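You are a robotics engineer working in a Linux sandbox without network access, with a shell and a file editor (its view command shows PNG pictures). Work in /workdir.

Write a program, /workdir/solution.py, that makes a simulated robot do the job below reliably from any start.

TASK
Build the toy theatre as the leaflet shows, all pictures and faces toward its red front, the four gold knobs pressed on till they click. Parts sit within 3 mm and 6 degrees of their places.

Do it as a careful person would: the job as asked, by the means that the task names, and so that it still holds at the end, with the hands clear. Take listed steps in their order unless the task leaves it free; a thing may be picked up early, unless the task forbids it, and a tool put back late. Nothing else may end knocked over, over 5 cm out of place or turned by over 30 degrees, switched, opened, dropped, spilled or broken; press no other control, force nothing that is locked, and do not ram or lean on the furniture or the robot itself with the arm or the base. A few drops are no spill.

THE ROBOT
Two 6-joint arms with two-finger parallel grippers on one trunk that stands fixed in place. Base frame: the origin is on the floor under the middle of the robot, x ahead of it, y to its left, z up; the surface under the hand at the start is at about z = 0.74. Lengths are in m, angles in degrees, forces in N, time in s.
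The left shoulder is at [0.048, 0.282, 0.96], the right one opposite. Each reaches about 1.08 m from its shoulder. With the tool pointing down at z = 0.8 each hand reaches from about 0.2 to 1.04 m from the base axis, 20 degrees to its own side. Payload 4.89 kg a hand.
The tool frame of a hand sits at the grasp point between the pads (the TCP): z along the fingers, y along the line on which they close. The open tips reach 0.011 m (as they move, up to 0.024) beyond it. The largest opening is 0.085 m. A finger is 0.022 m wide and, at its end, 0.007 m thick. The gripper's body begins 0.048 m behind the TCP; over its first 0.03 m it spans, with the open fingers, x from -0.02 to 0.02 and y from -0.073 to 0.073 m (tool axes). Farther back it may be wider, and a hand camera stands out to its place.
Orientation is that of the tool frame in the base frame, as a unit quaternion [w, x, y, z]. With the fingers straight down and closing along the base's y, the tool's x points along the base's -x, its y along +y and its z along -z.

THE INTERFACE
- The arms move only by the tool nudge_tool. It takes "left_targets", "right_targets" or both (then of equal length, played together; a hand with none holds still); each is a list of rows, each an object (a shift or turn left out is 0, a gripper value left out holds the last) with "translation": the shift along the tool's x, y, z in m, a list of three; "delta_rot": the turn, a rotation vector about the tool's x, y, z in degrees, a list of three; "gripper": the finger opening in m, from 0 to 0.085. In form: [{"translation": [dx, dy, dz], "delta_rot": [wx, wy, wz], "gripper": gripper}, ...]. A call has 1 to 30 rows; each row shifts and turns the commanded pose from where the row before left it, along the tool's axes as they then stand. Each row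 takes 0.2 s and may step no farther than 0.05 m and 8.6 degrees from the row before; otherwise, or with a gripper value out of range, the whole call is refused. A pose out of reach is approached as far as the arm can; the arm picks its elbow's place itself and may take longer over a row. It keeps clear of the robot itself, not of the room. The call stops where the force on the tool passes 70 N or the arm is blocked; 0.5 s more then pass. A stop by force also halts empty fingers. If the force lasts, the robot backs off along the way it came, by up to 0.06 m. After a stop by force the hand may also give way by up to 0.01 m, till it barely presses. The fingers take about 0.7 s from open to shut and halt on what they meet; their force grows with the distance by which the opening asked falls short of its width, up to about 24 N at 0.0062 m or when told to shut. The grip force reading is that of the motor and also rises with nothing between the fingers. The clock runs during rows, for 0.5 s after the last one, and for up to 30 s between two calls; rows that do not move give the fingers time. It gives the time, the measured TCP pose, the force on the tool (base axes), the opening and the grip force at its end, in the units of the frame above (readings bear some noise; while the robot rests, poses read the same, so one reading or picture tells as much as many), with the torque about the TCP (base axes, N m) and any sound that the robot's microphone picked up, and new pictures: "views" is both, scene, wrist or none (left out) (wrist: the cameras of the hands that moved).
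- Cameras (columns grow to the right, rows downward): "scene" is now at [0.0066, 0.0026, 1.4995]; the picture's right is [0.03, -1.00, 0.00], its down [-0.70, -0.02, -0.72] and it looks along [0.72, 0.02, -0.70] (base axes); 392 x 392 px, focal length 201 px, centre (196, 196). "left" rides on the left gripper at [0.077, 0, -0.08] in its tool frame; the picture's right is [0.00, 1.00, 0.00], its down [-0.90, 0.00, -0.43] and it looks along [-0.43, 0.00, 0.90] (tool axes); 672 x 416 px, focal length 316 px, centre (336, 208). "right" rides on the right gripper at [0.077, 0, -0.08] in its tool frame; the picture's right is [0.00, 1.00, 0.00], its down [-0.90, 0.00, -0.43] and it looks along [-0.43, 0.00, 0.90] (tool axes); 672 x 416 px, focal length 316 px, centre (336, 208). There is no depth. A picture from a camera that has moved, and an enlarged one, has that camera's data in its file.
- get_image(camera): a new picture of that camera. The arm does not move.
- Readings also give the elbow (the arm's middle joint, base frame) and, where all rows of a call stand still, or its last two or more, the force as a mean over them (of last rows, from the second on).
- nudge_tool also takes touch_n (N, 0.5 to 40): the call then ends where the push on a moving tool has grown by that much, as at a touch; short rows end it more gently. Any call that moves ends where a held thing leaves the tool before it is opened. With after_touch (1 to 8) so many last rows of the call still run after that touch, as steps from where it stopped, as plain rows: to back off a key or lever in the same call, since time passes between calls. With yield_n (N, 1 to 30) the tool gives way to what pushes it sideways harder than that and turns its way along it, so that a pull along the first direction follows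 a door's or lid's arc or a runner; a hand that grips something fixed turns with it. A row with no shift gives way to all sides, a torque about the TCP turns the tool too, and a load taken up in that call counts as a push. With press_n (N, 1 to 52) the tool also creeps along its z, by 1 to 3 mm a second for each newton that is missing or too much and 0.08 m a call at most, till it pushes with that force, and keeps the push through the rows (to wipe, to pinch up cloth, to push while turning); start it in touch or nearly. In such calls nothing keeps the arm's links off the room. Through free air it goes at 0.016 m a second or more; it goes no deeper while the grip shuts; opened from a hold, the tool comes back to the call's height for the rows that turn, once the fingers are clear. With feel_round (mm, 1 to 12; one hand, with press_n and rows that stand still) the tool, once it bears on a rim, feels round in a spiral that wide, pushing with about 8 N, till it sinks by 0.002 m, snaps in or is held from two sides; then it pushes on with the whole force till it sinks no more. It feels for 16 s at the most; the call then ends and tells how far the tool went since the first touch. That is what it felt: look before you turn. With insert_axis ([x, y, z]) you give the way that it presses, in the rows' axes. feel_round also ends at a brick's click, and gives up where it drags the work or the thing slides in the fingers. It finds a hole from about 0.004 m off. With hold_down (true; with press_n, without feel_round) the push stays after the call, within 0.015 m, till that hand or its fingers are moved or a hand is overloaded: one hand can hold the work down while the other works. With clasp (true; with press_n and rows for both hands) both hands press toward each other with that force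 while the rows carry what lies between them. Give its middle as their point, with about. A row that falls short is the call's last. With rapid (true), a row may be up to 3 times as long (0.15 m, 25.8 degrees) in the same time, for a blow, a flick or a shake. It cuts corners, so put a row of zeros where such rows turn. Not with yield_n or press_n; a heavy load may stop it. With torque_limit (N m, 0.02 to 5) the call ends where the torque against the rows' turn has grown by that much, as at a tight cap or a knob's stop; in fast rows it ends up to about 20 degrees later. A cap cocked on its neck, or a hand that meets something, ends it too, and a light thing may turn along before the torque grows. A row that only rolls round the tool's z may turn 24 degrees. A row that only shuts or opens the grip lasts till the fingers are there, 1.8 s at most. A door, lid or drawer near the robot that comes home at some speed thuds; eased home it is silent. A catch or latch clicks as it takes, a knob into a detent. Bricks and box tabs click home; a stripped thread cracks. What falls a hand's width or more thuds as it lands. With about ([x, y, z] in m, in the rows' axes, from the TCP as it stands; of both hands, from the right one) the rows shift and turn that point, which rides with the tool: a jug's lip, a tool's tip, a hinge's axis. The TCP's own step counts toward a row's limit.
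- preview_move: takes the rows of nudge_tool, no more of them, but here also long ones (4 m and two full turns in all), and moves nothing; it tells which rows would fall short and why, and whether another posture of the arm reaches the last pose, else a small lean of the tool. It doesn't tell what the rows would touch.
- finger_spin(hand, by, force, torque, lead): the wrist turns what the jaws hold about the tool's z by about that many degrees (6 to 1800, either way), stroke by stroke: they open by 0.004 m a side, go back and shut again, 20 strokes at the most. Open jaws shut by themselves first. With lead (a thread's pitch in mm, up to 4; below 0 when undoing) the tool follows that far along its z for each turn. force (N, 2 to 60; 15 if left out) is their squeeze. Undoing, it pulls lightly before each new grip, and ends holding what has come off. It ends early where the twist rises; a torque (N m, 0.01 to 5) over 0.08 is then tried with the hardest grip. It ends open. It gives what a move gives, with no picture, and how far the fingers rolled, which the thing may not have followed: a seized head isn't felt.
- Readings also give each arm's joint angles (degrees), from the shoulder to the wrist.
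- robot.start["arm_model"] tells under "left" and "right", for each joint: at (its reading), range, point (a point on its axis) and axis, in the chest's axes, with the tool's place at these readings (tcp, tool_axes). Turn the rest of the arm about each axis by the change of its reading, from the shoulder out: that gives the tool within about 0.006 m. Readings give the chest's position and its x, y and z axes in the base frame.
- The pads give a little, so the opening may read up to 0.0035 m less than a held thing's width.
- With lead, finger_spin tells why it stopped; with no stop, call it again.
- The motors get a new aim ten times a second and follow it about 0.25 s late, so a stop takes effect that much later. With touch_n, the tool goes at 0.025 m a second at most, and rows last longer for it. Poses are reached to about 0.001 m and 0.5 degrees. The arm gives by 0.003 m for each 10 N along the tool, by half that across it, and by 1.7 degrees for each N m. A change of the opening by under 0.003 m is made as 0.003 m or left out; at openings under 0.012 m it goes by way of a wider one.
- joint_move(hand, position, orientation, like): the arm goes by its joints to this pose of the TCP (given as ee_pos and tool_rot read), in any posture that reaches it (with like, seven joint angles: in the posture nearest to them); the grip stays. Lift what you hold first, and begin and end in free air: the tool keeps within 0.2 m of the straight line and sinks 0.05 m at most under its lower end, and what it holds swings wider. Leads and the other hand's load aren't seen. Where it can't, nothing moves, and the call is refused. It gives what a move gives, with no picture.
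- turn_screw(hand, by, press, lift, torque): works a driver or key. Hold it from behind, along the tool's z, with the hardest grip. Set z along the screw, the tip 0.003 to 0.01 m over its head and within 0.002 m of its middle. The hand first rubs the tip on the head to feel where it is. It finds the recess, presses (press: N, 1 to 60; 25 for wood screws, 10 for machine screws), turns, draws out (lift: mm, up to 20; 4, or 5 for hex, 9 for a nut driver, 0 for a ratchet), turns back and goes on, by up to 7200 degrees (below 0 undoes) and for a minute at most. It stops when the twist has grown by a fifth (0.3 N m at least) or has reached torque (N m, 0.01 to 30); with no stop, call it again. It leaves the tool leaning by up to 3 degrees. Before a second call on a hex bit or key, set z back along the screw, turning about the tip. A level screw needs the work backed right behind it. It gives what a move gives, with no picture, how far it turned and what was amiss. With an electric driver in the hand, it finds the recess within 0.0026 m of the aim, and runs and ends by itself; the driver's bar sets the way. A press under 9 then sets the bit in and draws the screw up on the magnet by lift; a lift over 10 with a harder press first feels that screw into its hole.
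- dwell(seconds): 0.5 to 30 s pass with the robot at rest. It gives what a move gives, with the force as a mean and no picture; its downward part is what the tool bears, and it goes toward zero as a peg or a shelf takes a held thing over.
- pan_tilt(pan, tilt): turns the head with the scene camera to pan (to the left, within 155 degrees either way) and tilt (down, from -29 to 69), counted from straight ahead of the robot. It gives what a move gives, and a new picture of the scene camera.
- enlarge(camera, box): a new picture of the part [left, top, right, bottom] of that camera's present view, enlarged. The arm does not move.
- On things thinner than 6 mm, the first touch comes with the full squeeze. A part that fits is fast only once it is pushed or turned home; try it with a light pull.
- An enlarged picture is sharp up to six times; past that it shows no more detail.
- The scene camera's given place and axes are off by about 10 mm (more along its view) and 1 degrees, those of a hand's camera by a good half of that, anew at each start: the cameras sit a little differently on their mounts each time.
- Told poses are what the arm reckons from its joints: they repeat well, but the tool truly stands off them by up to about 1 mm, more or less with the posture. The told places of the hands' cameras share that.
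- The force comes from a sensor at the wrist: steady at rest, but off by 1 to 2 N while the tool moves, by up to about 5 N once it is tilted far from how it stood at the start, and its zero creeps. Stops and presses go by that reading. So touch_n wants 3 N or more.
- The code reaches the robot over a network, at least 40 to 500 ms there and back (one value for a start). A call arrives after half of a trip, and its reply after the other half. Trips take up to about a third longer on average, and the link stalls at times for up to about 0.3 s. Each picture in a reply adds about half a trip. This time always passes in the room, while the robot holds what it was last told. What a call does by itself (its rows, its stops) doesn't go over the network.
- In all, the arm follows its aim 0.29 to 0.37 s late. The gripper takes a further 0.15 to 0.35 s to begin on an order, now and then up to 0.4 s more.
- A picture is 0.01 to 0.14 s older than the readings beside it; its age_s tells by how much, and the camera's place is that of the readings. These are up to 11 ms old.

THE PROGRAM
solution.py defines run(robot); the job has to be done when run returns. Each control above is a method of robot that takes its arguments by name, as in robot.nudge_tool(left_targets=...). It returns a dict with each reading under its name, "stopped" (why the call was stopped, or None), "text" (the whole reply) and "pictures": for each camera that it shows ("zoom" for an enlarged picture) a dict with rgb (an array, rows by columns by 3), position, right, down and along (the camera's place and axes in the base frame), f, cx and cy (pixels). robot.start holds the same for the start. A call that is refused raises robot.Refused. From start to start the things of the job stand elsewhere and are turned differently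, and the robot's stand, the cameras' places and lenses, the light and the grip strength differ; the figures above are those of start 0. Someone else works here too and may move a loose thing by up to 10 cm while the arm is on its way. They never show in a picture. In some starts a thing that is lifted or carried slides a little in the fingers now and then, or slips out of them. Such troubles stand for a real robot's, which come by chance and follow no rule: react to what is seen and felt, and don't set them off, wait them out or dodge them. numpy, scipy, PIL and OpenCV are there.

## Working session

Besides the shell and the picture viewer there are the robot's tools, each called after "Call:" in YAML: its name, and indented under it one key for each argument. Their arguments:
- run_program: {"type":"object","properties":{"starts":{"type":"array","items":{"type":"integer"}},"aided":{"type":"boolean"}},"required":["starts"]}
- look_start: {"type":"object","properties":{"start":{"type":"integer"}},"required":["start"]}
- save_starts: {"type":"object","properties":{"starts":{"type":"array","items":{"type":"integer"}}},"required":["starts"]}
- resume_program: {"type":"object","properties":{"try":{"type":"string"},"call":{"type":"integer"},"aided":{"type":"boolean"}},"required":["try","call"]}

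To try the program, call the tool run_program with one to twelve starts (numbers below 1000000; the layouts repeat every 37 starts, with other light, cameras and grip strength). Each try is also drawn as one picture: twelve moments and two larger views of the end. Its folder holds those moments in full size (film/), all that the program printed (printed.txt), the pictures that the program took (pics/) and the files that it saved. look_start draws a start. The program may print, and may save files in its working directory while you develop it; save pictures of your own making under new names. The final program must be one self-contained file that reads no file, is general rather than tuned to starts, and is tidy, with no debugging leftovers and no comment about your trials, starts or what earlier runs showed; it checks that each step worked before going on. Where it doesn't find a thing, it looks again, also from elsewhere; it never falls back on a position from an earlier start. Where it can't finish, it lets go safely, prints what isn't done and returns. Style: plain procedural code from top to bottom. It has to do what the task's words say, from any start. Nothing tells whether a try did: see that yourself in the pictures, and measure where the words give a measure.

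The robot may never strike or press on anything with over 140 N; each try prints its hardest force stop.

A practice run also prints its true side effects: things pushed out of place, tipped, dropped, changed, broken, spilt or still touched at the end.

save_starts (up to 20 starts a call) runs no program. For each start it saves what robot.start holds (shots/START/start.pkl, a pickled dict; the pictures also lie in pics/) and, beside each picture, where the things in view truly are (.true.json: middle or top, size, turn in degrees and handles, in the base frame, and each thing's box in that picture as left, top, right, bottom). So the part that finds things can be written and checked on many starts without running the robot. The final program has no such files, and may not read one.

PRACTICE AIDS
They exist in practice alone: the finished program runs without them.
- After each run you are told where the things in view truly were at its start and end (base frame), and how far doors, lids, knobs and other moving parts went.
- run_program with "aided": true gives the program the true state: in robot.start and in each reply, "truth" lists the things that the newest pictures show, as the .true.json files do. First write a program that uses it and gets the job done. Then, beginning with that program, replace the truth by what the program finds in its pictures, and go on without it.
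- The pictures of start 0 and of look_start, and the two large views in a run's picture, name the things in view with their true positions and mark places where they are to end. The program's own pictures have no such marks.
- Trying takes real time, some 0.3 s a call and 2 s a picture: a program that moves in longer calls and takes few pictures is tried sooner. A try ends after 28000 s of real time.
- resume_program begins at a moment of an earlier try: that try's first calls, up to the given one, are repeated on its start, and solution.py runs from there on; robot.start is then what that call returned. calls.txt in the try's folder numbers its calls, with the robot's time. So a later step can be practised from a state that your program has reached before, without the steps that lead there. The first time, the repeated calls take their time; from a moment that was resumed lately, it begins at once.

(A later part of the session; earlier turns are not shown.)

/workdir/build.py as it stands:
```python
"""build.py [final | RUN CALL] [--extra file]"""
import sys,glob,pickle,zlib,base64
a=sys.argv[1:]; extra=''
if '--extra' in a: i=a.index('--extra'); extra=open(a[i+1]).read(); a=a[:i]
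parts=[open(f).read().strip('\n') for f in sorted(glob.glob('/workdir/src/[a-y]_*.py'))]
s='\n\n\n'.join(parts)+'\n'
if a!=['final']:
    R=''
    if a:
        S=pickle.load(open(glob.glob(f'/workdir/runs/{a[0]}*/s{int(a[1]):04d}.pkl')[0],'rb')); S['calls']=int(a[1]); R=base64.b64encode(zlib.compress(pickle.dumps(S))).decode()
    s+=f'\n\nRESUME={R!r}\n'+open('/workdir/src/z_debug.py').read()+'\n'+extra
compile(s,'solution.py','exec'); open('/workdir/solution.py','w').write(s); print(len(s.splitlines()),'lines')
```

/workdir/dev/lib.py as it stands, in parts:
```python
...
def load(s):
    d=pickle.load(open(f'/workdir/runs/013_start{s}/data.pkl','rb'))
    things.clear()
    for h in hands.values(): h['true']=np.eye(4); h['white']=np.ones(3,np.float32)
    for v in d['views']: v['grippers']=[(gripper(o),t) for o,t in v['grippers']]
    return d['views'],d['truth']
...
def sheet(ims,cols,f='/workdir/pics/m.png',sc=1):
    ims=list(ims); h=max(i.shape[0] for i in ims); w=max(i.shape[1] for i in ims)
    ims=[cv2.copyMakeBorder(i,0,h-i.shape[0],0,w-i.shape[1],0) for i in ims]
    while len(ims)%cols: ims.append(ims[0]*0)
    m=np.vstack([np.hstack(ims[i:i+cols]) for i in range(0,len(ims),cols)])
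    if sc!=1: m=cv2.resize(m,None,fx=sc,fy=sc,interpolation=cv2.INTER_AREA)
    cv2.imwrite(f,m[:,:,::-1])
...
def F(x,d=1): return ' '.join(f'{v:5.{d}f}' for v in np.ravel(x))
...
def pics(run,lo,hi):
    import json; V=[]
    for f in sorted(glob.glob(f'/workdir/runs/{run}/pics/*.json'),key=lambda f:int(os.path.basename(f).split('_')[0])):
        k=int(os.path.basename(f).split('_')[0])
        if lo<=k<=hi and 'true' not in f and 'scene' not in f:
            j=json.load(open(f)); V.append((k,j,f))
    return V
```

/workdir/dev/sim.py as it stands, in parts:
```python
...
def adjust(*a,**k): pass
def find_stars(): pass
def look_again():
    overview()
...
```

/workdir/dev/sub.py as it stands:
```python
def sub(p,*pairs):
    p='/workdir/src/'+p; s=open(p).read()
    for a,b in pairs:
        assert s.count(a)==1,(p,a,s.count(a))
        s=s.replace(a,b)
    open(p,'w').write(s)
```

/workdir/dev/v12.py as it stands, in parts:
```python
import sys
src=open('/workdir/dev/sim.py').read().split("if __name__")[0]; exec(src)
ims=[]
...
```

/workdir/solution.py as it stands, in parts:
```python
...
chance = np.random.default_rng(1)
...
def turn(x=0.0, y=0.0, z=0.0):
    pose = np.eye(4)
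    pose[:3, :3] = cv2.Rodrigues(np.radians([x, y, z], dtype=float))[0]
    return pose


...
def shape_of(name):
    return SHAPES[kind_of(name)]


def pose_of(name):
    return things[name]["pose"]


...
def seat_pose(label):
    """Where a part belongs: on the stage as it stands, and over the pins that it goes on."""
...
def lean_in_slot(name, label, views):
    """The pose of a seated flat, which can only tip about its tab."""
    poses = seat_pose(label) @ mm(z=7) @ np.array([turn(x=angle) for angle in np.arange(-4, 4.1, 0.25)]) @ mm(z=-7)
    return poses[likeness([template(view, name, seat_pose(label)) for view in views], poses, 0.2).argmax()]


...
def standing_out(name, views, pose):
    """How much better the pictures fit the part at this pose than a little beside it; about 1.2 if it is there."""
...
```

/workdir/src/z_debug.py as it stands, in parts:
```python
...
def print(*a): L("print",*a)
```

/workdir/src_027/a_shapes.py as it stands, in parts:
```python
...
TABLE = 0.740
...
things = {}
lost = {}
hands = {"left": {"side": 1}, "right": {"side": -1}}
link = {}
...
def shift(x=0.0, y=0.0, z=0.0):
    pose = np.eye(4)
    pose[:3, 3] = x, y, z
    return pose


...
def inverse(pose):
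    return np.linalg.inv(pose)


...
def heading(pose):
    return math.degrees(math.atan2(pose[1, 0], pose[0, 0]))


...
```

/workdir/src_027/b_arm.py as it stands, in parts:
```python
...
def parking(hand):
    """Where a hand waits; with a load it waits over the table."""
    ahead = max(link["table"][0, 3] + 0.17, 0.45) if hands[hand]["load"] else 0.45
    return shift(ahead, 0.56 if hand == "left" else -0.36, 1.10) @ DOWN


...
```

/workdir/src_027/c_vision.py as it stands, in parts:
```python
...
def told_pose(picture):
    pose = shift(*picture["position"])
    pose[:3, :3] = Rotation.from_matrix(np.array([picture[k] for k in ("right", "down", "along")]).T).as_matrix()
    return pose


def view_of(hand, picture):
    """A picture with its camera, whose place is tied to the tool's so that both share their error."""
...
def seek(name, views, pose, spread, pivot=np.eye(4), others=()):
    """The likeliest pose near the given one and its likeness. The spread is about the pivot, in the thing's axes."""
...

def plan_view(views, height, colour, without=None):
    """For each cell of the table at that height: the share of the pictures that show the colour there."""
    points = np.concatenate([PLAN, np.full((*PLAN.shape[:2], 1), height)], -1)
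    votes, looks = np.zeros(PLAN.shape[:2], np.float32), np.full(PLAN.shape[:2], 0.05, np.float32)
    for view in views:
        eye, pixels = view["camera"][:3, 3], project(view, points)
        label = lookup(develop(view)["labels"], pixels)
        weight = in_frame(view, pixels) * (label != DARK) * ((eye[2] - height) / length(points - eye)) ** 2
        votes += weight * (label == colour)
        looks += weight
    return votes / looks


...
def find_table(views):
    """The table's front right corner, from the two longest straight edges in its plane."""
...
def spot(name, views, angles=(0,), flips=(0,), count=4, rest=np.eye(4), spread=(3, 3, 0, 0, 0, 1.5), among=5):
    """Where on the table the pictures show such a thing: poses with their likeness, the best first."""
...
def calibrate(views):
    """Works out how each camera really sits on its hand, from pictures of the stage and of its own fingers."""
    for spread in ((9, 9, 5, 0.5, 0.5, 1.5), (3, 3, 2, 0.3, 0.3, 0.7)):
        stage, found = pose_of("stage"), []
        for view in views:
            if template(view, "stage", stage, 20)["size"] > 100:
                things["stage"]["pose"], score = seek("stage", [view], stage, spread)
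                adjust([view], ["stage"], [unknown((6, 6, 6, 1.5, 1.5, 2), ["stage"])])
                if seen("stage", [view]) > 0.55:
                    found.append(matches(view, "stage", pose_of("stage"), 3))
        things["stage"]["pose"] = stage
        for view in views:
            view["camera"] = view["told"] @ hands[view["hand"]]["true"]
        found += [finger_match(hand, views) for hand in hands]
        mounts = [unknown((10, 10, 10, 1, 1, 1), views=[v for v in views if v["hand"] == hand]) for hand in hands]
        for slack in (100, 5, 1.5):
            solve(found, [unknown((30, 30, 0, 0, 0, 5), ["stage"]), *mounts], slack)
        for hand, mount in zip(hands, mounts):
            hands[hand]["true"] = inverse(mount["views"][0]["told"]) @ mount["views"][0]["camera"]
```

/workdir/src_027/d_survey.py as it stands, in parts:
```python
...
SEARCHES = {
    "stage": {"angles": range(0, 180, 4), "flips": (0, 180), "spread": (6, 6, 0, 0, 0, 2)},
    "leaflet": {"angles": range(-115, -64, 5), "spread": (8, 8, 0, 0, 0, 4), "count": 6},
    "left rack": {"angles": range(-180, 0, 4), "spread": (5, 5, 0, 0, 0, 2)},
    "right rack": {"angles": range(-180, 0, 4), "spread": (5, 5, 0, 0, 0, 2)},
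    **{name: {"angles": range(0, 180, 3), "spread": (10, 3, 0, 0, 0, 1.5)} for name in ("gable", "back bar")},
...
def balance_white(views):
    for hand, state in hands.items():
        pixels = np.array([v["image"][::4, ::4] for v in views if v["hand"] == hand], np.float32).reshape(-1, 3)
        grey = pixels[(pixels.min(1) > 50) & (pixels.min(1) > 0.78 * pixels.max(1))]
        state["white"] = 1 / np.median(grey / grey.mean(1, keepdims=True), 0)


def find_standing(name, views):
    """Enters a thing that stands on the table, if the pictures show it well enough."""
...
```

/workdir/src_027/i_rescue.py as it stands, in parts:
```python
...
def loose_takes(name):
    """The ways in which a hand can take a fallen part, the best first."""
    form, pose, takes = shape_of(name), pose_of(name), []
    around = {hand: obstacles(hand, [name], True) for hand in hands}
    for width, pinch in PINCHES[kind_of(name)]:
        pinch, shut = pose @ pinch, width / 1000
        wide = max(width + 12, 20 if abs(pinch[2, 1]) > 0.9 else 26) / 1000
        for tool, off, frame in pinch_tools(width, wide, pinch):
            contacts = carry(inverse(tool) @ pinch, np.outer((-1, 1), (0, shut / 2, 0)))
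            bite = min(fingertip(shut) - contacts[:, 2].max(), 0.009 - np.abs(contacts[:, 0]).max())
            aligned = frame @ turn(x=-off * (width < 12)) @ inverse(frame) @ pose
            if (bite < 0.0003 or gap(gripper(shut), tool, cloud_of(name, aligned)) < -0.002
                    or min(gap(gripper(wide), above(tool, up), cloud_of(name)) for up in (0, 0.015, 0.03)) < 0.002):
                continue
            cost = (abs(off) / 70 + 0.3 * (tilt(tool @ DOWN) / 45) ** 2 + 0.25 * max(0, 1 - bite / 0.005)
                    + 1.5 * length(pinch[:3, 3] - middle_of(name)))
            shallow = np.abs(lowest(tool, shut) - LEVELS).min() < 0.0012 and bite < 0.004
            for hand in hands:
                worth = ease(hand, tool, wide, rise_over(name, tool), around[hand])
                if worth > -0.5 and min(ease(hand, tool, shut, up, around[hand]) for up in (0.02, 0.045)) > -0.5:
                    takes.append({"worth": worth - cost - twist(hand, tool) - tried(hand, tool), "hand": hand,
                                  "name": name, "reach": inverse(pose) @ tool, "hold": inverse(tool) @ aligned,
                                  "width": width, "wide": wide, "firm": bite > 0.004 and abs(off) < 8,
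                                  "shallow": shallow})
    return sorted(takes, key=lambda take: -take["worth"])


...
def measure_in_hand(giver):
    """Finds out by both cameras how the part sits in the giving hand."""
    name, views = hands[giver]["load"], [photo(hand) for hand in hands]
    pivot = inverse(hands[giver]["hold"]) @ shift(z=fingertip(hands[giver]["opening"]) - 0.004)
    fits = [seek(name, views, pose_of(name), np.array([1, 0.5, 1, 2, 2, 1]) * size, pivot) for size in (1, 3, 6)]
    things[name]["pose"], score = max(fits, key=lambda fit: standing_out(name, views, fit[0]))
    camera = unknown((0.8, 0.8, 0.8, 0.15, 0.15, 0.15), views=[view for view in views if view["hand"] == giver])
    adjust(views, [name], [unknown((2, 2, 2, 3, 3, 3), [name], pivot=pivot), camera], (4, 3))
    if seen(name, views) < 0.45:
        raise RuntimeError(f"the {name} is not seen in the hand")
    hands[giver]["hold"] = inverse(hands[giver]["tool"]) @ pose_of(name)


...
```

```bash
cd /workdir; python3 - <<'E'
exec(open('/workdir/dev/sub.py').read())
sub('c_vision.py',('def plan_view(views, height, colour, without=None):','def plan_view(views, height, colour):'),
('things["stage"]["pose"], score = seek("stage", [view], stage, spread)','things["stage"]["pose"] = seek("stage", [view], stage, spread)[0]'))
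sub('i_rescue.py',('form, pose, takes = shape_of(name), pose_of(name), []','pose, takes = pose_of(name), []'),
('things[name]["pose"], score = max(fits, key=lambda fit: standing_out(name, views, fit[0]))','things[name]["pose"] = max((pose for pose, _ in fits), key=lambda pose: standing_out(name, views, pose))'))
s=open('/workdir/dev/sim.py').read()
s=s.replace("def find_stars(): pass","def find_stars(): pass\ndef lean_in_slot(n,l,v): return seat_pose(l)@turn(x=chance.choice([0,3]))")
open('/workdir/dev/sim.py','w').write(s)
E
grep -n "plan_view(" src/*.py; (timeout 560 python3 dev/sim.py 1 4 > /tmp/a.txt 2>&1 & timeout 560 python3 dev/sim.py 4 7 > /tmp/b.txt 2>&1; wait); cut -c1-250 /tmp/a.txt /tmp/b.txt; python3 build.py final; awk 'length>120{print FILENAME": "FNR}' solution.py
```

```text
src/c_vision.py:293:def plan_view(views, height, colour):
src/c_vision.py:317:    plan = plan_view(views, height, np.bincount(colour[owner == 0]).argmax())
src/c_vision.py:355:    grey = plan_view(views, TABLE, GREY)[:, np.abs(PLAN[0, :, 1]) < 0.45].mean(1)
1 ok x0.59 378c 161s 
2 ok x0.53 374c 128s 
3 ok x0.28 349c 192s 
4 ok x0.56 377c 162s 
5 FAIL x0.62 399c 275s !room: no place to set the gable aside handover !backdrop: the right hand met something on its way to the backdrop !backdrop: the hands find no way to pass the backdrop
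6 ok x0.54 344c 116s 
2794 lines
```

```bash
cd /workdir; python3 build.py final; grep -c "RESUME\|_Robot" solution.py; tail -12 solution.py; rm -rf src_029; cp -r src src_029; md5sum solution.py; python3 -c "import solution; print('imports ok')"; rm -rf __pycache__
```

```text
2794 lines
0
    for hand in hands:
        park(hand)


def run(robot):
    wake(robot)
    if works(survey) or works(survey):
        build()
    not_done = unfinished()
    if not works(withdraw) and works(clear_hands):
        works(withdraw)
    print("Not done: " + ", ".join(not_done) if not_done else "The theatre is built.")
4ecddf64b74913f45d9bb0c92c30de42  solution.py
imports ok
```

Call:
run_program:
  starts: [20,21,22,23,24,25,26,27,28,29]

```text
start 20: the program ran to its end; ended at 1534 s after 842 calls; force stops 0; side effects: th post0 on the floor; picture: runs/029_start20/film.png
truly, at the start (base frame, m): theatre stage middle [0.826, 0.078, 0.758], turned 0.0 degrees; toadstool flat middle [0.748, 0.323, 0.774], turned -83.0 degrees; hill flat middle [0.812, 0.332, 0.773], turned -83.0 degrees; fir tree flat middle [0.873, 0.39, 0.801], turned -83.0 degrees; apple tree flat middle [0.885, 0.291, 0.8], turned -83.0 degrees; castle backdrop middle [0.953, 0.35, 0.808], turned -83.0 degrees; curtain flat middle [0.951, -0.25, 0.812], turned -112.0 degrees; curtain flat middle [0.914, -0.343, 0.812], turned -112.0 degrees; peg doll middle [0.709, -0.098, 0.767], turned -144.0 degrees; peg doll middle [0.755, -0.259, 0.772], turned 141.0 degrees; peg doll middle [0.856, -0.073, 0.766], turned -180.0 degrees; theatre post middle [0.883, -0.196, 0.827], turned -112.0 degrees; theatre post middle [0.864, -0.242, 0.827], turned -112.0 degrees; theatre post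 middle [0.846, -0.289, 0.827], turned -112.0 degrees; theatre post middle [0.827, -0.335, 0.827], turned -112.0 degrees; star gable middle [0.626, 0.029, 0.766], turned -95.0 degrees
truly, at the end (base frame, m): theatre stage middle [0.732, 0.018, 0.758], turned 2.0 degrees; toadstool flat middle [0.791, -0.003, 0.78], turned 2.0 degrees; hill flat middle [0.731, 0.052, 0.779], turned 2.0 degrees; fir tree flat middle [0.666, 0.023, 0.807], turned 2.0 degrees; apple tree flat middle [0.797, 0.03, 0.806], turned 2.0 degrees; castle backdrop middle [0.729, 0.082, 0.814], turned 2.0 degrees; curtain flat middle [0.651, -0.047, 0.818], turned 2.0 degrees; curtain flat middle [0.817, -0.037, 0.818], turned 2.0 degrees; peg doll middle [0.693, -0.018, 0.793], turned 1.0 degrees; peg doll middle [0.728, 0.016, 0.798], turned 2.0 degrees; peg doll middle [0.752, -0.033, 0.792], turned 2.0 degrees; theatre post middle [0.445, 0.546, 0.007], turned -9.0 degrees; theatre post middle [0.864, -0.242, 0.827], turned -112.0 degrees; theatre post middle [0.615, 0.079, 0.827], turned -148.0 degrees; theatre post middle [0.845, 0.087, 0.828], turned -102.0 degrees; star gable middle [0.848, 0.5, 0.766], turned -180.0 degrees
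Mishap: the right hand lost what it held
Mishap: no hand can get at the post 1 where it lies
Mishap: no hand can get at the post 1 where it lies
Mishap: no hand can get at the post 1 where it lies
Mishap: no hand can get at the post 1 where it lies
Mishap: no hand can get at the post 1 where it lies
Mishap: no hand can get at the post 1 where it lies
Not done: front left post, front right post, back bar, gable, back left knob, back right knob, front left knob, front right knob

start 21: the program ran to its end; ended at 1510 s after 854 calls; force stops 0; side effects: none; picture: runs/029_start21/film.png
truly, at the start (base frame, m): theatre stage middle [0.823, -0.056, 0.758], turned -93.0 degrees; toadstool flat middle [0.674, 0.253, 0.774], turned -84.0 degrees; hill flat middle [0.739, 0.259, 0.773], turned -84.0 degrees; fir tree flat middle [0.802, 0.316, 0.801], turned -84.0 degrees; apple tree flat middle [0.811, 0.216, 0.8], turned -84.0 degrees; castle backdrop middle [0.88, 0.273, 0.808], turned -84.0 degrees; curtain flat middle [0.882, -0.276, 0.812], turned -89.0 degrees; curtain flat middle [0.884, -0.376, 0.812], turned -89.0 degrees; peg doll middle [0.717, -0.227, 0.767], turned -5.0 degrees; peg doll middle [0.739, -0.344, 0.772], turned 21.0 degrees; peg doll middle [0.658, -0.36, 0.766], turned 129.0 degrees; theatre post middle [0.799, -0.252, 0.827], turned -89.0 degrees; theatre post middle [0.799, -0.302, 0.827], turned -89.0 degrees; theatre post middle [0.8, -0.352, 0.827], turned -89.0 degrees; theatre post middle [0.801, -0.402, 0.827], turned -89.0 degrees; star gable middle [0.632, -0.005, 0.766], turned -102.0 degrees
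truly, at the end (base frame, m): theatre stage middle [0.778, -0.056, 0.758], turned -92.0 degrees; toadstool flat middle [0.752, -0.113, 0.78], turned -92.0 degrees; hill flat middle [0.812, -0.057, 0.779], turned -92.0 degrees; fir tree flat middle [0.787, 0.01, 0.807], turned -92.0 degrees; apple tree flat middle [0.786, -0.122, 0.806], turned -92.0 degrees; castle backdrop middle [0.842, -0.058, 0.814], turned -92.0 degrees; curtain flat middle [0.714, -0.136, 0.818], turned -92.0 degrees; curtain flat middle [0.719, 0.029, 0.818], turned -92.0 degrees; peg doll middle [0.745, -0.015, 0.793], turned -92.0 degrees; peg doll middle [0.776, -0.052, 0.798], turned -91.0 degrees; peg doll middle [0.726, -0.072, 0.792], turned -91.0 degrees; theatre post middle [0.847, 0.057, 0.827], turned 43.0 degrees; theatre post middle [0.839, -0.173, 0.827], turned -106.0 degrees; theatre post middle [0.717, 0.061, 0.827], turned 58.0 degrees; theatre post middle [0.709, -0.169, 0.827], turned -1.0 degrees; star gable middle [0.714, -0.053, 0.917], turned -92.0 degrees
The theatre is built.

start 22: the program ran to its end; ended at 1583 s after 920 calls; force stops 0; side effects: none; picture: runs/029_start22/film.png
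truly, at the start (base frame, m): theatre stage middle [0.763, 0.012, 0.758], turned -80.0 degrees; toadstool flat middle [0.643, 0.348, 0.774], turned -91.0 degrees; hill flat middle [0.708, 0.347, 0.773], turned -91.0 degrees; fir tree flat middle [0.777, 0.397, 0.801], turned -91.0 degrees; apple tree flat middle [0.775, 0.297, 0.8], turned -91.0 degrees; castle backdrop middle [0.85, 0.346, 0.808], turned -91.0 degrees; curtain flat middle [0.859, -0.217, 0.812], turned -93.0 degrees; curtain flat middle [0.854, -0.317, 0.812], turned -93.0 degrees; peg doll middle [0.633, -0.102, 0.767], turned 96.0 degrees; peg doll middle [0.615, -0.035, 0.772], turned 82.0 degrees; peg doll middle [0.703, -0.402, 0.766], turned 98.0 degrees; theatre post middle [0.777, -0.188, 0.827], turned -93.0 degrees; theatre post middle [0.775, -0.238, 0.827], turned -93.0 degrees; theatre post middle [0.772, -0.287, 0.827], turned -93.0 degrees; theatre post middle [0.769, -0.337, 0.827], turned -93.0 degrees; star gable middle [0.555, -0.018, 0.766], turned -92.0 degrees
truly, at the end (base frame, m): theatre stage middle [0.763, 0.011, 0.758], turned -79.0 degrees; toadstool flat middle [0.749, -0.05, 0.78], turned -79.0 degrees; hill flat middle [0.796, 0.018, 0.779], turned -79.0 degrees; fir tree flat middle [0.755, 0.076, 0.807], turned -79.0 degrees; apple tree flat middle [0.782, -0.052, 0.806], turned -80.0 degrees; castle backdrop middle [0.826, 0.022, 0.814], turned -80.0 degrees; curtain flat middle [0.687, 0.081, 0.818], turned -79.0 degrees; curtain flat middle [0.717, -0.082, 0.818], turned -79.0 degrees; peg doll middle [0.721, 0.044, 0.793], turned -78.0 degrees; peg doll middle [0.759, 0.014, 0.798], turned -79.0 degrees; peg doll middle [0.715, -0.017, 0.792], turned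 -79.0 degrees; theatre post middle [0.805, 0.136, 0.827], turned 56.0 degrees; theatre post middle [0.678, 0.112, 0.827], turned -169.0 degrees; theatre post middle [0.847, -0.09, 0.827], turned 146.0 degrees; theatre post middle [0.72, -0.114, 0.827], turned -169.0 degrees; star gable middle [0.7, 0.0, 0.917], turned -79.0 degrees
Mishap: the right hand met something on its way down
The theatre is built.

start 23: the program ran to its end; ended at 1767 s after 902 calls; force stops 0; side effects: none; picture: runs/029_start23/film.png
truly, at the start (base frame, m): theatre stage middle [0.767, -0.046, 0.758], turned 115.0 degrees; toadstool flat middle [0.64, 0.244, 0.774], turned -85.0 degrees; hill flat middle [0.705, 0.25, 0.773], turned -85.0 degrees; fir tree flat middle [0.768, 0.306, 0.801], turned -85.0 degrees; apple tree flat middle [0.776, 0.206, 0.8], turned -85.0 degrees; castle backdrop middle [0.846, 0.263, 0.808], turned -85.0 degrees; curtain flat middle [0.833, -0.266, 0.812], turned -88.0 degrees; curtain flat middle [0.837, -0.366, 0.812], turned -88.0 degrees; peg doll middle [0.545, 0.097, 0.767], turned 119.0 degrees; peg doll middle [0.692, -0.422, 0.772], turned -64.0 degrees; peg doll middle [0.637, -0.341, 0.766], turned 115.0 degrees; theatre post middle [0.749, -0.244, 0.827], turned -88.0 degrees; theatre post middle [0.751, -0.294, 0.827], turned -88.0 degrees; theatre post middle [0.753, -0.344, 0.827], turned -88.0 degrees; theatre post middle [0.754, -0.393, 0.827], turned -88.0 degrees; star gable middle [0.603, -0.027, 0.766], turned 94.0 degrees
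truly, at the end (base frame, m): theatre stage middle [0.767, -0.046, 0.758], turned 115.0 degrees; toadstool flat middle [0.764, 0.017, 0.78], turned 115.0 degrees; hill flat middle [0.736, -0.06, 0.779], turned 115.0 degrees; fir tree flat middle [0.789, -0.109, 0.807], turned 115.0 degrees; apple tree flat middle [0.73, 0.009, 0.806], turned 115.0 degrees; castle backdrop middle [0.709, -0.073, 0.814], turned 115.0 degrees; curtain flat middle [0.858, -0.094, 0.818], turned 115.0 degrees; curtain flat middle [0.785, 0.054, 0.818], turned 115.0 degrees; peg doll middle [0.816, -0.067, 0.793], turned 113.0 degrees; peg doll middle [0.771, -0.049, 0.798], turned 115.0 degrees; peg doll middle [0.806, -0.007, 0.792], turned 115.0 degrees; theatre post middle [0.659, 0.03, 0.827], turned -139.0 degrees; theatre post middle [0.757, -0.178, 0.827], turned -110.0 degrees; theatre post middle [0.875, -0.122, 0.827], turned -95.0 degrees; theatre post middle [0.777, 0.086, 0.827], turned -170.0 degrees; star gable middle [0.826, -0.018, 0.917], turned 115.0 degrees
The theatre is built.

start 24: the program ran to its end; ended at 1788 s after 909 calls; force stops 0; side effects: none; picture: runs/029_start24/film.png
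truly, at the start (base frame, m): theatre stage middle [0.806, 0.032, 0.758], turned -89.0 degrees; toadstool flat middle [0.725, 0.348, 0.774], turned -89.0 degrees; hill flat middle [0.79, 0.35, 0.773], turned -89.0 degrees; fir tree flat middle [0.856, 0.401, 0.801], turned -89.0 degrees; apple tree flat middle [0.858, 0.301, 0.8], turned -89.0 degrees; castle backdrop middle [0.932, 0.353, 0.808], turned -89.0 degrees; curtain flat middle [0.928, -0.174, 0.812], turned -90.0 degrees; curtain flat middle [0.927, -0.274, 0.812], turned -90.0 degrees; peg doll middle [0.657, -0.185, 0.767], turned -51.0 degrees; peg doll middle [0.72, -0.198, 0.772], turned -137.0 degrees; peg doll middle [0.988, -0.266, 0.766], turned -149.0 degrees; theatre post middle [0.844, -0.148, 0.827], turned -90.0 degrees; theatre post middle [0.844, -0.198, 0.827], turned -90.0 degrees; theatre post middle [0.844, -0.248, 0.827], turned -90.0 degrees; theatre post middle [0.843, -0.298, 0.827], turned -90.0 degrees; star gable middle [0.679, -0.01, 0.766], turned -83.0 degrees
truly, at the end (base frame, m): theatre stage middle [0.806, 0.033, 0.758], turned -89.0 degrees; toadstool flat middle [0.783, -0.026, 0.78], turned -89.0 degrees; hill flat middle [0.84, 0.033, 0.779], turned -89.0 degrees; fir tree flat middle [0.813, 0.099, 0.807], turned -89.0 degrees; apple tree flat middle [0.815, -0.033, 0.806], turned -89.0 degrees; castle backdrop middle [0.87, 0.033, 0.814], turned -89.0 degrees; curtain flat middle [0.746, -0.051, 0.818], turned -89.0 degrees; curtain flat middle [0.743, 0.115, 0.818], turned -89.0 degrees; peg doll middle [0.771, 0.072, 0.793], turned -90.0 degrees; peg doll middle [0.805, 0.037, 0.798], turned -91.0 degrees; peg doll middle [0.755, 0.014, 0.792], turned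 -89.0 degrees; theatre post middle [0.87, 0.148, 0.827], turned 31.0 degrees; theatre post middle [0.743, -0.083, 0.827], turned -179.0 degrees; theatre post middle [0.74, 0.146, 0.827], turned -134.0 degrees; theatre post middle [0.873, -0.081, 0.827], turned -134.0 degrees; star gable middle [0.741, 0.032, 0.917], turned -89.0 degrees
Mishap: the right hand met something on its way down
The theatre is built.

start 25: the program ran to its end; ended at 3469 s after 1636 calls; force stops 0; side effects: th knob3 on the floor; picture: runs/029_start25/film.png
truly, at the start (base frame, m): theatre stage middle [0.809, 0.012, 0.758], turned -100.0 degrees; toadstool flat middle [0.693, 0.281, 0.774], turned -79.0 degrees; hill flat middle [0.756, 0.294, 0.773], turned -79.0 degrees; fir tree flat middle [0.813, 0.356, 0.801], turned -79.0 degrees; apple tree flat middle [0.832, 0.258, 0.8], turned -79.0 degrees; castle backdrop middle [0.896, 0.322, 0.808], turned -79.0 degrees; curtain flat middle [0.835, -0.234, 0.812], turned -92.0 degrees; curtain flat middle [0.831, -0.334, 0.812], turned -92.0 degrees; peg doll middle [0.661, 0.092, 0.767], turned -102.0 degrees; peg doll middle [0.787, -0.422, 0.772], turned 1.0 degrees; peg doll middle [0.621, -0.291, 0.766], turned 162.0 degrees; theatre post middle [0.752, -0.206, 0.827], turned -92.0 degrees; theatre post middle [0.75, -0.256, 0.827], turned -92.0 degrees; theatre post middle [0.748, -0.305, 0.827], turned -92.0 degrees; theatre post middle [0.746, -0.355, 0.827], turned -92.0 degrees; star gable middle [0.593, 0.008, 0.766], turned -94.0 degrees
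truly, at the end (base frame, m): theatre stage middle [0.81, 0.013, 0.758], turned -100.0 degrees; hill flat middle [0.844, 0.007, 0.779], turned -100.0 degrees; fir tree flat middle [0.832, 0.077, 0.807], turned -100.0 degrees; apple tree flat middle [0.806, -0.053, 0.806], turned -100.0 degrees; castle backdrop middle [0.874, 0.002, 0.814], turned -100.0 degrees; curtain flat middle [0.764, 0.106, 0.818], turned -101.0 degrees; curtain flat middle [0.734, -0.057, 0.818], turned -100.0 degrees; peg doll middle [0.783, 0.059, 0.793], turned -100.0 degrees; peg doll middle [0.809, 0.017, 0.798], turned -100.0 degrees; peg doll middle [0.756, 0.005, 0.792], turned -102.0 degrees; theatre post middle [0.895, 0.114, 0.827], turned 19.0 degrees; theatre post middle [0.854, -0.112, 0.827], turned 127.0 degrees; theatre post middle [0.767, 0.138, 0.827], turned 34.0 degrees; theatre post middle [0.726, -0.088, 0.827], turned -11.0 degrees; star gable middle [0.747, 0.024, 0.917], turned -100.0 degrees; back bar middle [0.875, 0.001, 0.896], turned 79.0 degrees
Mishap: the backdrop is not where it was
Mishap: the left hand lost what it held
Mishap: the right hand lost what it held
Mishap: no hand can get at the knob 4 where it lies
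Mishap: the knob 4 was not felt
Mishap: no hand can get at the knob 4 where it lies
Mishap: no hand can get at the knob 4 where it lies
Mishap: no hand can get at the knob 4 where it lies
Mishap: no hand can get at the knob 4 where it lies
Not done: back right knob, front left knob, front right knob

start 26: the program ran to its end; ended at 1674 s after 896 calls; force stops 0; side effects: none; picture: runs/029_start26/film.png
truly, at the start (base frame, m): theatre stage middle [0.7, -0.076, 0.758], turned 84.0 degrees; toadstool flat middle [0.597, 0.238, 0.774], turned -88.0 degrees; hill flat middle [0.662, 0.241, 0.773], turned -88.0 degrees; fir tree flat middle [0.728, 0.293, 0.801], turned -88.0 degrees; apple tree flat middle [0.731, 0.193, 0.8], turned -88.0 degrees; castle backdrop middle [0.804, 0.246, 0.808], turned -88.0 degrees; curtain flat middle [0.814, -0.348, 0.812], turned -86.0 degrees; curtain flat middle [0.821, -0.448, 0.812], turned -86.0 degrees; peg doll middle [0.66, -0.328, 0.767], turned -87.0 degrees; peg doll middle [0.524, -0.196, 0.772], turned -88.0 degrees; peg doll middle [0.556, -0.241, 0.766], turned -93.0 degrees; theatre post middle [0.729, -0.33, 0.827], turned -86.0 degrees; theatre post middle [0.732, -0.379, 0.827], turned -86.0 degrees; theatre post middle [0.736, -0.429, 0.827], turned -86.0 degrees; theatre post middle [0.74, -0.479, 0.827], turned -86.0 degrees; star gable middle [0.567, -0.062, 0.766], turned -89.0 degrees
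truly, at the end (base frame, m): theatre stage middle [0.7, -0.076, 0.758], turned 84.0 degrees; toadstool flat middle [0.73, -0.021, 0.78], turned 84.0 degrees; hill flat middle [0.667, -0.073, 0.779], turned 84.0 degrees; fir tree flat middle [0.687, -0.141, 0.807], turned 84.0 degrees; apple tree flat middle [0.702, -0.01, 0.806], turned 84.0 degrees; castle backdrop middle [0.637, -0.07, 0.814], turned 84.0 degrees; curtain flat middle [0.754, -0.165, 0.818], turned 84.0 degrees; curtain flat middle [0.771, 0.0, 0.818], turned 84.0 degrees; peg doll middle [0.731, -0.12, 0.793], turned 85.0 degrees; peg doll middle [0.702, -0.08, 0.798], turned 84.0 degrees; peg doll middle [0.754, -0.064, 0.792], turned 83.0 degrees; theatre post middle [0.624, -0.184, 0.827], turned 39.0 degrees; theatre post middle [0.753, -0.197, 0.827], turned -6.0 degrees; theatre post middle [0.647, 0.045, 0.827], turned -111.0 degrees; theatre post middle [0.777, 0.032, 0.827], turned -5.0 degrees; star gable middle [0.765, -0.083, 0.917], turned 84.0 degrees
The theatre is built.

start 27: the program ran to its end; ended at 9069 s after 4190 calls; force stops 0; side effects: none; picture: runs/029_start27/film.png
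truly, at the start (base frame, m): theatre stage middle [0.805, 0.022, 0.758], turned 84.0 degrees; toadstool flat middle [0.771, 0.32, 0.774], turned -88.0 degrees; hill flat middle [0.836, 0.323, 0.773], turned -88.0 degrees; fir tree flat middle [0.902, 0.375, 0.801], turned -88.0 degrees; apple tree flat middle [0.905, 0.275, 0.8], turned -88.0 degrees; castle backdrop middle [0.978, 0.328, 0.808], turned -88.0 degrees; curtain flat middle [1.0, -0.236, 0.812], turned -92.0 degrees; curtain flat middle [0.996, -0.336, 0.812], turned -92.0 degrees; peg doll middle [0.849, -0.154, 0.767], turned -175.0 degrees; peg doll middle [1.09, -0.189, 0.772], turned 4.0 degrees; peg doll middle [0.78, -0.339, 0.766], turned 60.0 degrees; theatre post middle [0.917, -0.208, 0.827], turned -92.0 degrees; theatre post middle [0.915, -0.258, 0.827], turned -92.0 degrees; theatre post middle [0.913, -0.308, 0.827], turned -92.0 degrees; theatre post middle [0.912, -0.358, 0.827], turned -92.0 degrees; star gable middle [1.023, -0.03, 0.766], turned 83.0 degrees
truly, at the end (base frame, m): theatre stage middle [0.805, 0.022, 0.758], turned 84.0 degrees; toadstool flat middle [0.771, 0.32, 0.774], turned -88.0 degrees; hill flat middle [0.836, 0.323, 0.773], turned -88.0 degrees; fir tree flat middle [0.902, 0.375, 0.801], turned -88.0 degrees; apple tree flat middle [0.905, 0.275, 0.8], turned -88.0 degrees; castle backdrop middle [0.978, 0.328, 0.808], turned -88.0 degrees; curtain flat middle [1.0, -0.236, 0.812], turned -92.0 degrees; curtain flat middle [0.996, -0.336, 0.812], turned -92.0 degrees; peg doll middle [0.849, -0.154, 0.767], turned -175.0 degrees; peg doll middle [1.09, -0.189, 0.772], turned 4.0 degrees; peg doll middle [0.858, 0.033, 0.792], turned 83.0 degrees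; theatre post middle [0.917, -0.208, 0.827], turned -92.0 degrees; theatre post middle [0.915, -0.258, 0.827], turned -92.0 degrees; theatre post middle [0.913, -0.308, 0.827], turned -92.0 degrees; theatre post middle [0.912, -0.358, 0.827], turned -92.0 degrees; star gable middle [1.023, -0.03, 0.766], turned 83.0 degrees
Mishap: 'left rack'
Mishap: 'left rack'
Mishap: 'left rack'
Mishap: 'left rack'
Mishap: 'left rack'
Mishap: 'left rack'
Mishap: 'left rack'
Mishap: the part for the wizard was not found
Mishap: the part for the wizard was not found
Mishap: the part for the wizard was not found
Mishap: the part for the wizard was not found
Mishap: the part for the wizard was not found
Mishap: the part for the wizard was not found
Mishap: the part for the wizard was not found
Not done: wizard, queen, hill, toadstool, apple tree, fir, left curtain, right curtain, backdrop, back left post, back right post, front left post, front right post, back bar, gable, back left knob, back right knob, front left knob, front right knob

start 28: the program ran to its end; ended at 2155 s after 1148 calls; force stops 0; side effects: none; picture: runs/029_start28/film.png
truly, at the start (base frame, m): theatre stage middle [0.833, 0.028, 0.758], turned -90.0 degrees; toadstool flat middle [0.755, 0.29, 0.774], turned -92.0 degrees; hill flat middle [0.82, 0.288, 0.773], turned -92.0 degrees; fir tree flat middle [0.89, 0.335, 0.801], turned -92.0 degrees; apple tree flat middle [0.886, 0.235, 0.8], turned -92.0 degrees; castle backdrop middle [0.962, 0.283, 0.808], turned -92.0 degrees; curtain flat middle [0.941, -0.24, 0.812], turned -106.0 degrees; curtain flat middle [0.912, -0.336, 0.812], turned -106.0 degrees; peg doll middle [0.967, -0.029, 0.767], turned -97.0 degrees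; peg doll middle [0.675, -0.23, 0.772], turned 61.0 degrees; peg doll middle [0.744, -0.341, 0.766], turned -36.0 degrees; theatre post middle [0.868, -0.192, 0.827], turned -106.0 degrees; theatre post middle [0.854, -0.24, 0.827], turned -106.0 degrees; theatre post middle [0.839, -0.288, 0.827], turned -106.0 degrees; theatre post middle [0.825, -0.336, 0.827], turned -106.0 degrees; star gable middle [0.666, 0.007, 0.766], turned 66.0 degrees
truly, at the end (base frame, m): theatre stage middle [0.772, -0.012, 0.758], turned -89.0 degrees; toadstool flat middle [0.749, -0.071, 0.78], turned -89.0 degrees; hill flat middle [0.806, -0.012, 0.779], turned -89.0 degrees; fir tree flat middle [0.777, 0.054, 0.807], turned -88.0 degrees; apple tree flat middle [0.783, -0.078, 0.806], turned -89.0 degrees; castle backdrop middle [0.835, -0.011, 0.814], turned -89.0 degrees; curtain flat middle [0.712, -0.096, 0.818], turned -89.0 degrees; curtain flat middle [0.708, 0.069, 0.818], turned -89.0 degrees; peg doll middle [0.735, 0.027, 0.793], turned -89.0 degrees; peg doll middle [0.769, -0.008, 0.798], turned -88.0 degrees; peg doll middle [0.72, -0.032, 0.792], turned -87.0 degrees; theatre post middle [0.839, -0.126, 0.827], turned 138.0 degrees; theatre post middle [0.709, -0.129, 0.827], turned 167.0 degrees; theatre post middle [0.704, 0.101, 0.827], turned 125.0 degrees; theatre post middle [0.834, 0.104, 0.827], turned -73.0 degrees; star gable middle [0.707, -0.014, 0.917], turned -89.0 degrees
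Mishap: the green doll does not sit right
Mishap: the right hand lost what it held
Mishap: the knob 4 is not where it was
The theatre is built.

start 29: the program ran to its end; ended at 1469 s after 846 calls; force stops 0; side effects: none; picture: runs/029_start29/film.png
truly, at the start (base frame, m): theatre stage middle [0.742, 0.04, 0.758], turned -93.0 degrees; toadstool flat middle [0.626, 0.362, 0.774], turned -98.0 degrees; hill flat middle [0.69, 0.352, 0.773], turned -98.0 degrees; fir tree flat middle [0.764, 0.392, 0.801], turned -98.0 degrees; apple tree flat middle [0.75, 0.293, 0.8], turned -98.0 degrees; castle backdrop middle [0.831, 0.332, 0.808], turned -98.0 degrees; curtain flat middle [0.781, -0.176, 0.812], turned -89.0 degrees; curtain flat middle [0.783, -0.276, 0.812], turned -89.0 degrees; peg doll middle [0.86, -0.056, 0.767], turned -49.0 degrees; peg doll middle [0.539, -0.138, 0.772], turned -107.0 degrees; peg doll middle [0.675, -0.367, 0.766], turned 151.0 degrees; theatre post middle [0.697, -0.152, 0.827], turned -89.0 degrees; theatre post middle [0.698, -0.202, 0.827], turned -89.0 degrees; theatre post middle [0.699, -0.252, 0.827], turned -89.0 degrees; theatre post middle [0.7, -0.302, 0.827], turned -89.0 degrees; star gable middle [0.564, 0.014, 0.766], turned 61.0 degrees
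truly, at the end (base frame, m): theatre stage middle [0.741, 0.04, 0.758], turned -93.0 degrees; toadstool flat middle [0.715, -0.018, 0.78], turned -93.0 degrees; hill flat middle [0.776, 0.038, 0.779], turned -93.0 degrees; fir tree flat middle [0.751, 0.105, 0.807], turned -93.0 degrees; apple tree flat middle [0.745, -0.027, 0.806], turned -93.0 degrees; castle backdrop middle [0.804, 0.037, 0.814], turned -93.0 degrees; curtain flat middle [0.676, -0.041, 0.818], turned -93.0 degrees; curtain flat middle [0.684, 0.125, 0.818], turned -93.0 degrees; peg doll middle [0.709, 0.081, 0.793], turned -93.0 degrees; peg doll middle [0.739, 0.044, 0.798], turned -93.0 degrees; peg doll middle [0.689, 0.024, 0.792], turned -93.0 degrees; theatre post middle [0.812, 0.151, 0.827], turned 42.0 degrees; theatre post middle [0.682, 0.158, 0.827], turned -2.0 degrees; theatre post middle [0.801, -0.078, 0.827], turned -107.0 degrees; theatre post middle [0.671, -0.072, 0.827], turned -3.0 degrees; star gable middle [0.677, 0.043, 0.917], turned -93.0 degrees
The theatre is built.
```

```bash
cd /workdir; ls runs/029_start20 runs/029_start27; ls runs/029_start27/pics | head -30; sed -n 1,12p runs/029_start20/calls.txt | cut -c1-260; cat runs/029_start27/pics/$(ls runs/029_start27/pics | grep json | sed -n 4p) | head -c 700
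```

```text
runs/029_start20:
calls.txt
film
film.png
pics
printed.txt
solution.py

runs/029_start27:
calls.txt
film
film.png
pics
printed.txt
solution.py
000_left.json
000_left.png
000_right.json
000_right.png
000_scene.json
000_scene.png
011_left.json
011_left.png
014_right.json
014_right.png
017_left.json
017_left.png
021_right.json
021_right.png
024_left.json
024_left.png
027_right.json
027_right.png
036_left.json
036_left.png
039_left.json
039_left.png
043_left.json
043_left.png
046_left.json
046_left.png
052_right.json
052_right.png
056_right.json
056_right.png
1 0.1 s preview_move
2 2.5 s nudge_tool
3 4.3 s nudge_tool
4 4.5 s preview_move
5 6.1 s nudge_tool
6 7.9 s nudge_tool
7 8.1 s preview_move
8 10.7 s nudge_tool
9 10.9 s get_image
10 11.2 s preview_move
11 12.8 s nudge_tool
12 12.9 s get_image
{"position": [0.3581, 0.2196, 1.1933], "right": [0.0029, 1.0, 0.0018], "down": [0.9645, -0.0032, 0.2641], "along": [0.2641, 0.001, -0.9645], "f": 316.3, "cx": 336.0, "cy": 208.0, "age_s": 0.035}
```

View /workdir/runs/029_start27/film.png

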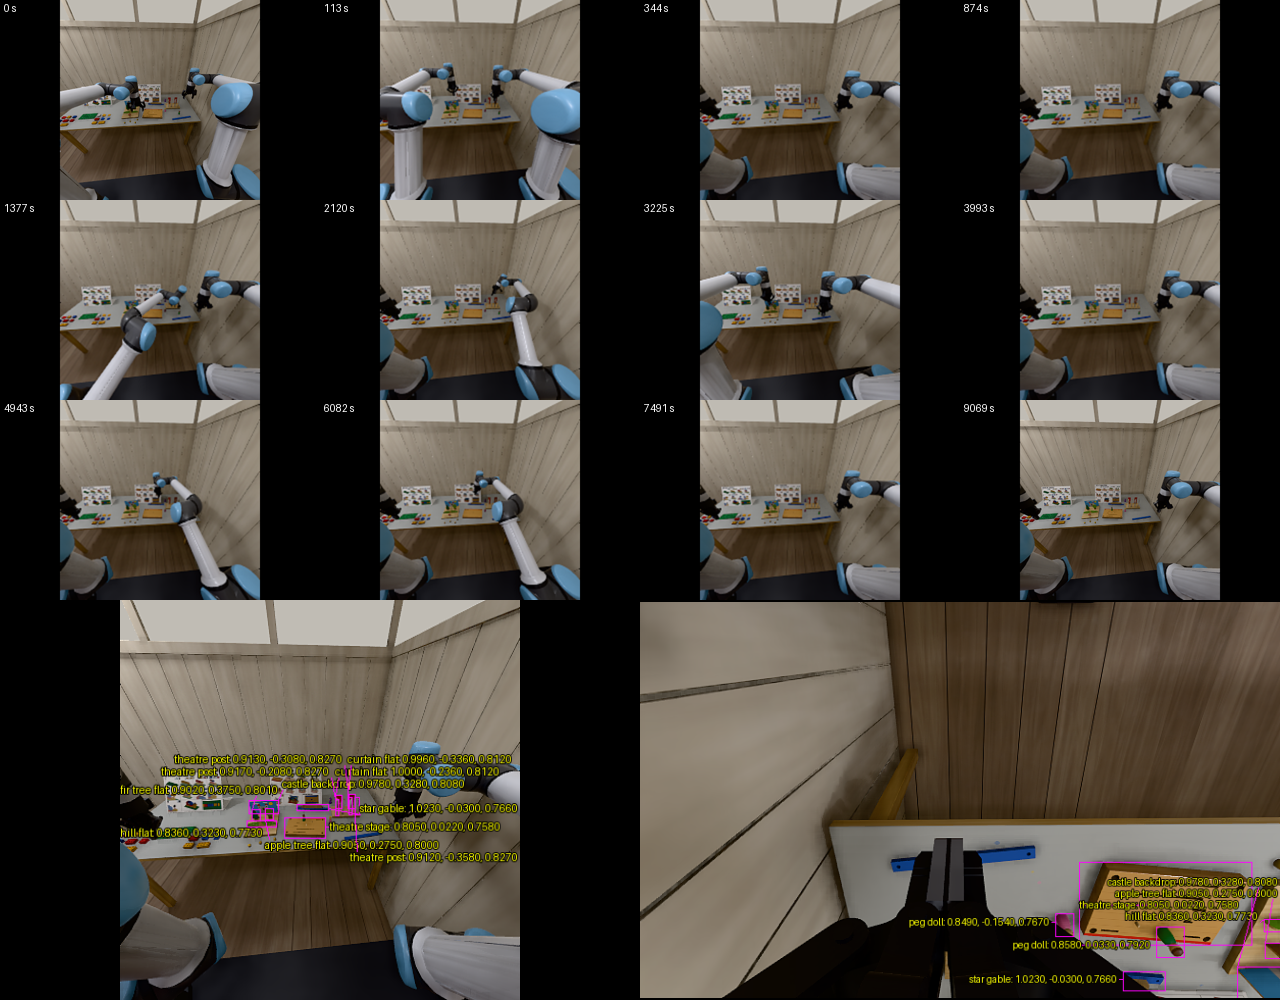

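```bash
cd /workdir; cat > dev/replay.py <<'E'
exec(open('/workdir/dev/lib.py').read())
import json
def pic(f):
    j=json.load(open(f)); j['rgb']=cv2.imread(f[:-5]+'.png')[:,:,::-1].copy(); return j
def begin(run):
    things.clear(); lost.clear()
    link.update(walls=[],heard='',part=None,tried=[],raked=[],missed=[],table=shift(0.2,-0.7,TABLE)@turn(z=-90))
    m=shift(0.077,0,-0.08); m[:3,:3]=Rotation.from_matrix(np.array([[0,1,0],[-0.902,0,-0.431],[-0.431,0,0.902]]).T).as_matrix()
    for h,s in hands.items():
        s.update(true=np.eye(4),white=np.ones(3,np.float32),load=None,mount=m,opening=0.0,tool=parking(h))
def views_of(run,lo,hi):
    V=[]
    for k,j,f in pics(run,lo,hi):
        h='left' if 'left' in f.split('/')[-1] else 'right' if 'right' in f.split('/')[-1] else None
        if not h: continue
        p=pic(f); hands[h]['tool']=told_pose(p)@inverse(hands[h]['mount']); v=view_of(h,p); v['k']=k; V.append(v); hands[h]['view']=v; hands[h]['tool']=parking(h)
    return V
E
cat > /tmp/r27.py <<'E'
exec(open('/workdir/dev/replay.py').read())
run='029_start27'; begin(run); V=views_of(run,1,75); print([v['k'] for v in V])
sheet([v['image'] for v in V[:6]],2,sc=0.9)
balance_white(V[:6]); f=spot('stage',V[:6],**SEARCHES['stage'],among=1); things['stage']={'pose':f[0][0]}; print('stage',f[0][0][:2,3],f[0][1])
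calibrate(V[:6]); link['table']=find_table(V[:6]); print('table',link['table'][:2,3],heading(link['table']))
things['other work']={'pose':link['table']}
calibrate(V[:14]); print(pose_of('stage')[:2,3],heading(pose_of('stage')))
for n in SEARCHES:
    if n=='stage': continue
    f=spot(n,V[:14],**SEARCHES[n]); print(n,[(F(p[:2,3],3),round(heading(p)),round(s,2)) for p,s in f[:3]],find_standing(n,V[:14]))
pickle.dump((dict(things),dict(link),{h:(s['true'],s['white']) for h,s in hands.items()}),open('/tmp/s27.pkl','wb'))
E
time python3 /tmp/r27.py
```

```text
Traceback (most recent call last):
  File "/tmp/r27.py", line 2, in <module>
    run='029_start27'; begin(run); V=views_of(run,1,75); print([v['k'] for v in V])
                       ~~~~~^^^^^
  File "<string>", line 10, in begin
  File "/workdir/src/b_arm.py", line 314, in parking
    ahead = max(link["table"][0, 3] + 0.17, 0.45) if hands[hand]["load"] else 0.45
                                                     ~~~~~~~~~~~^^^^^^^^
KeyError: 'load'

real	0m1.435s
user	0m1.149s
sys	0m0.138s
```

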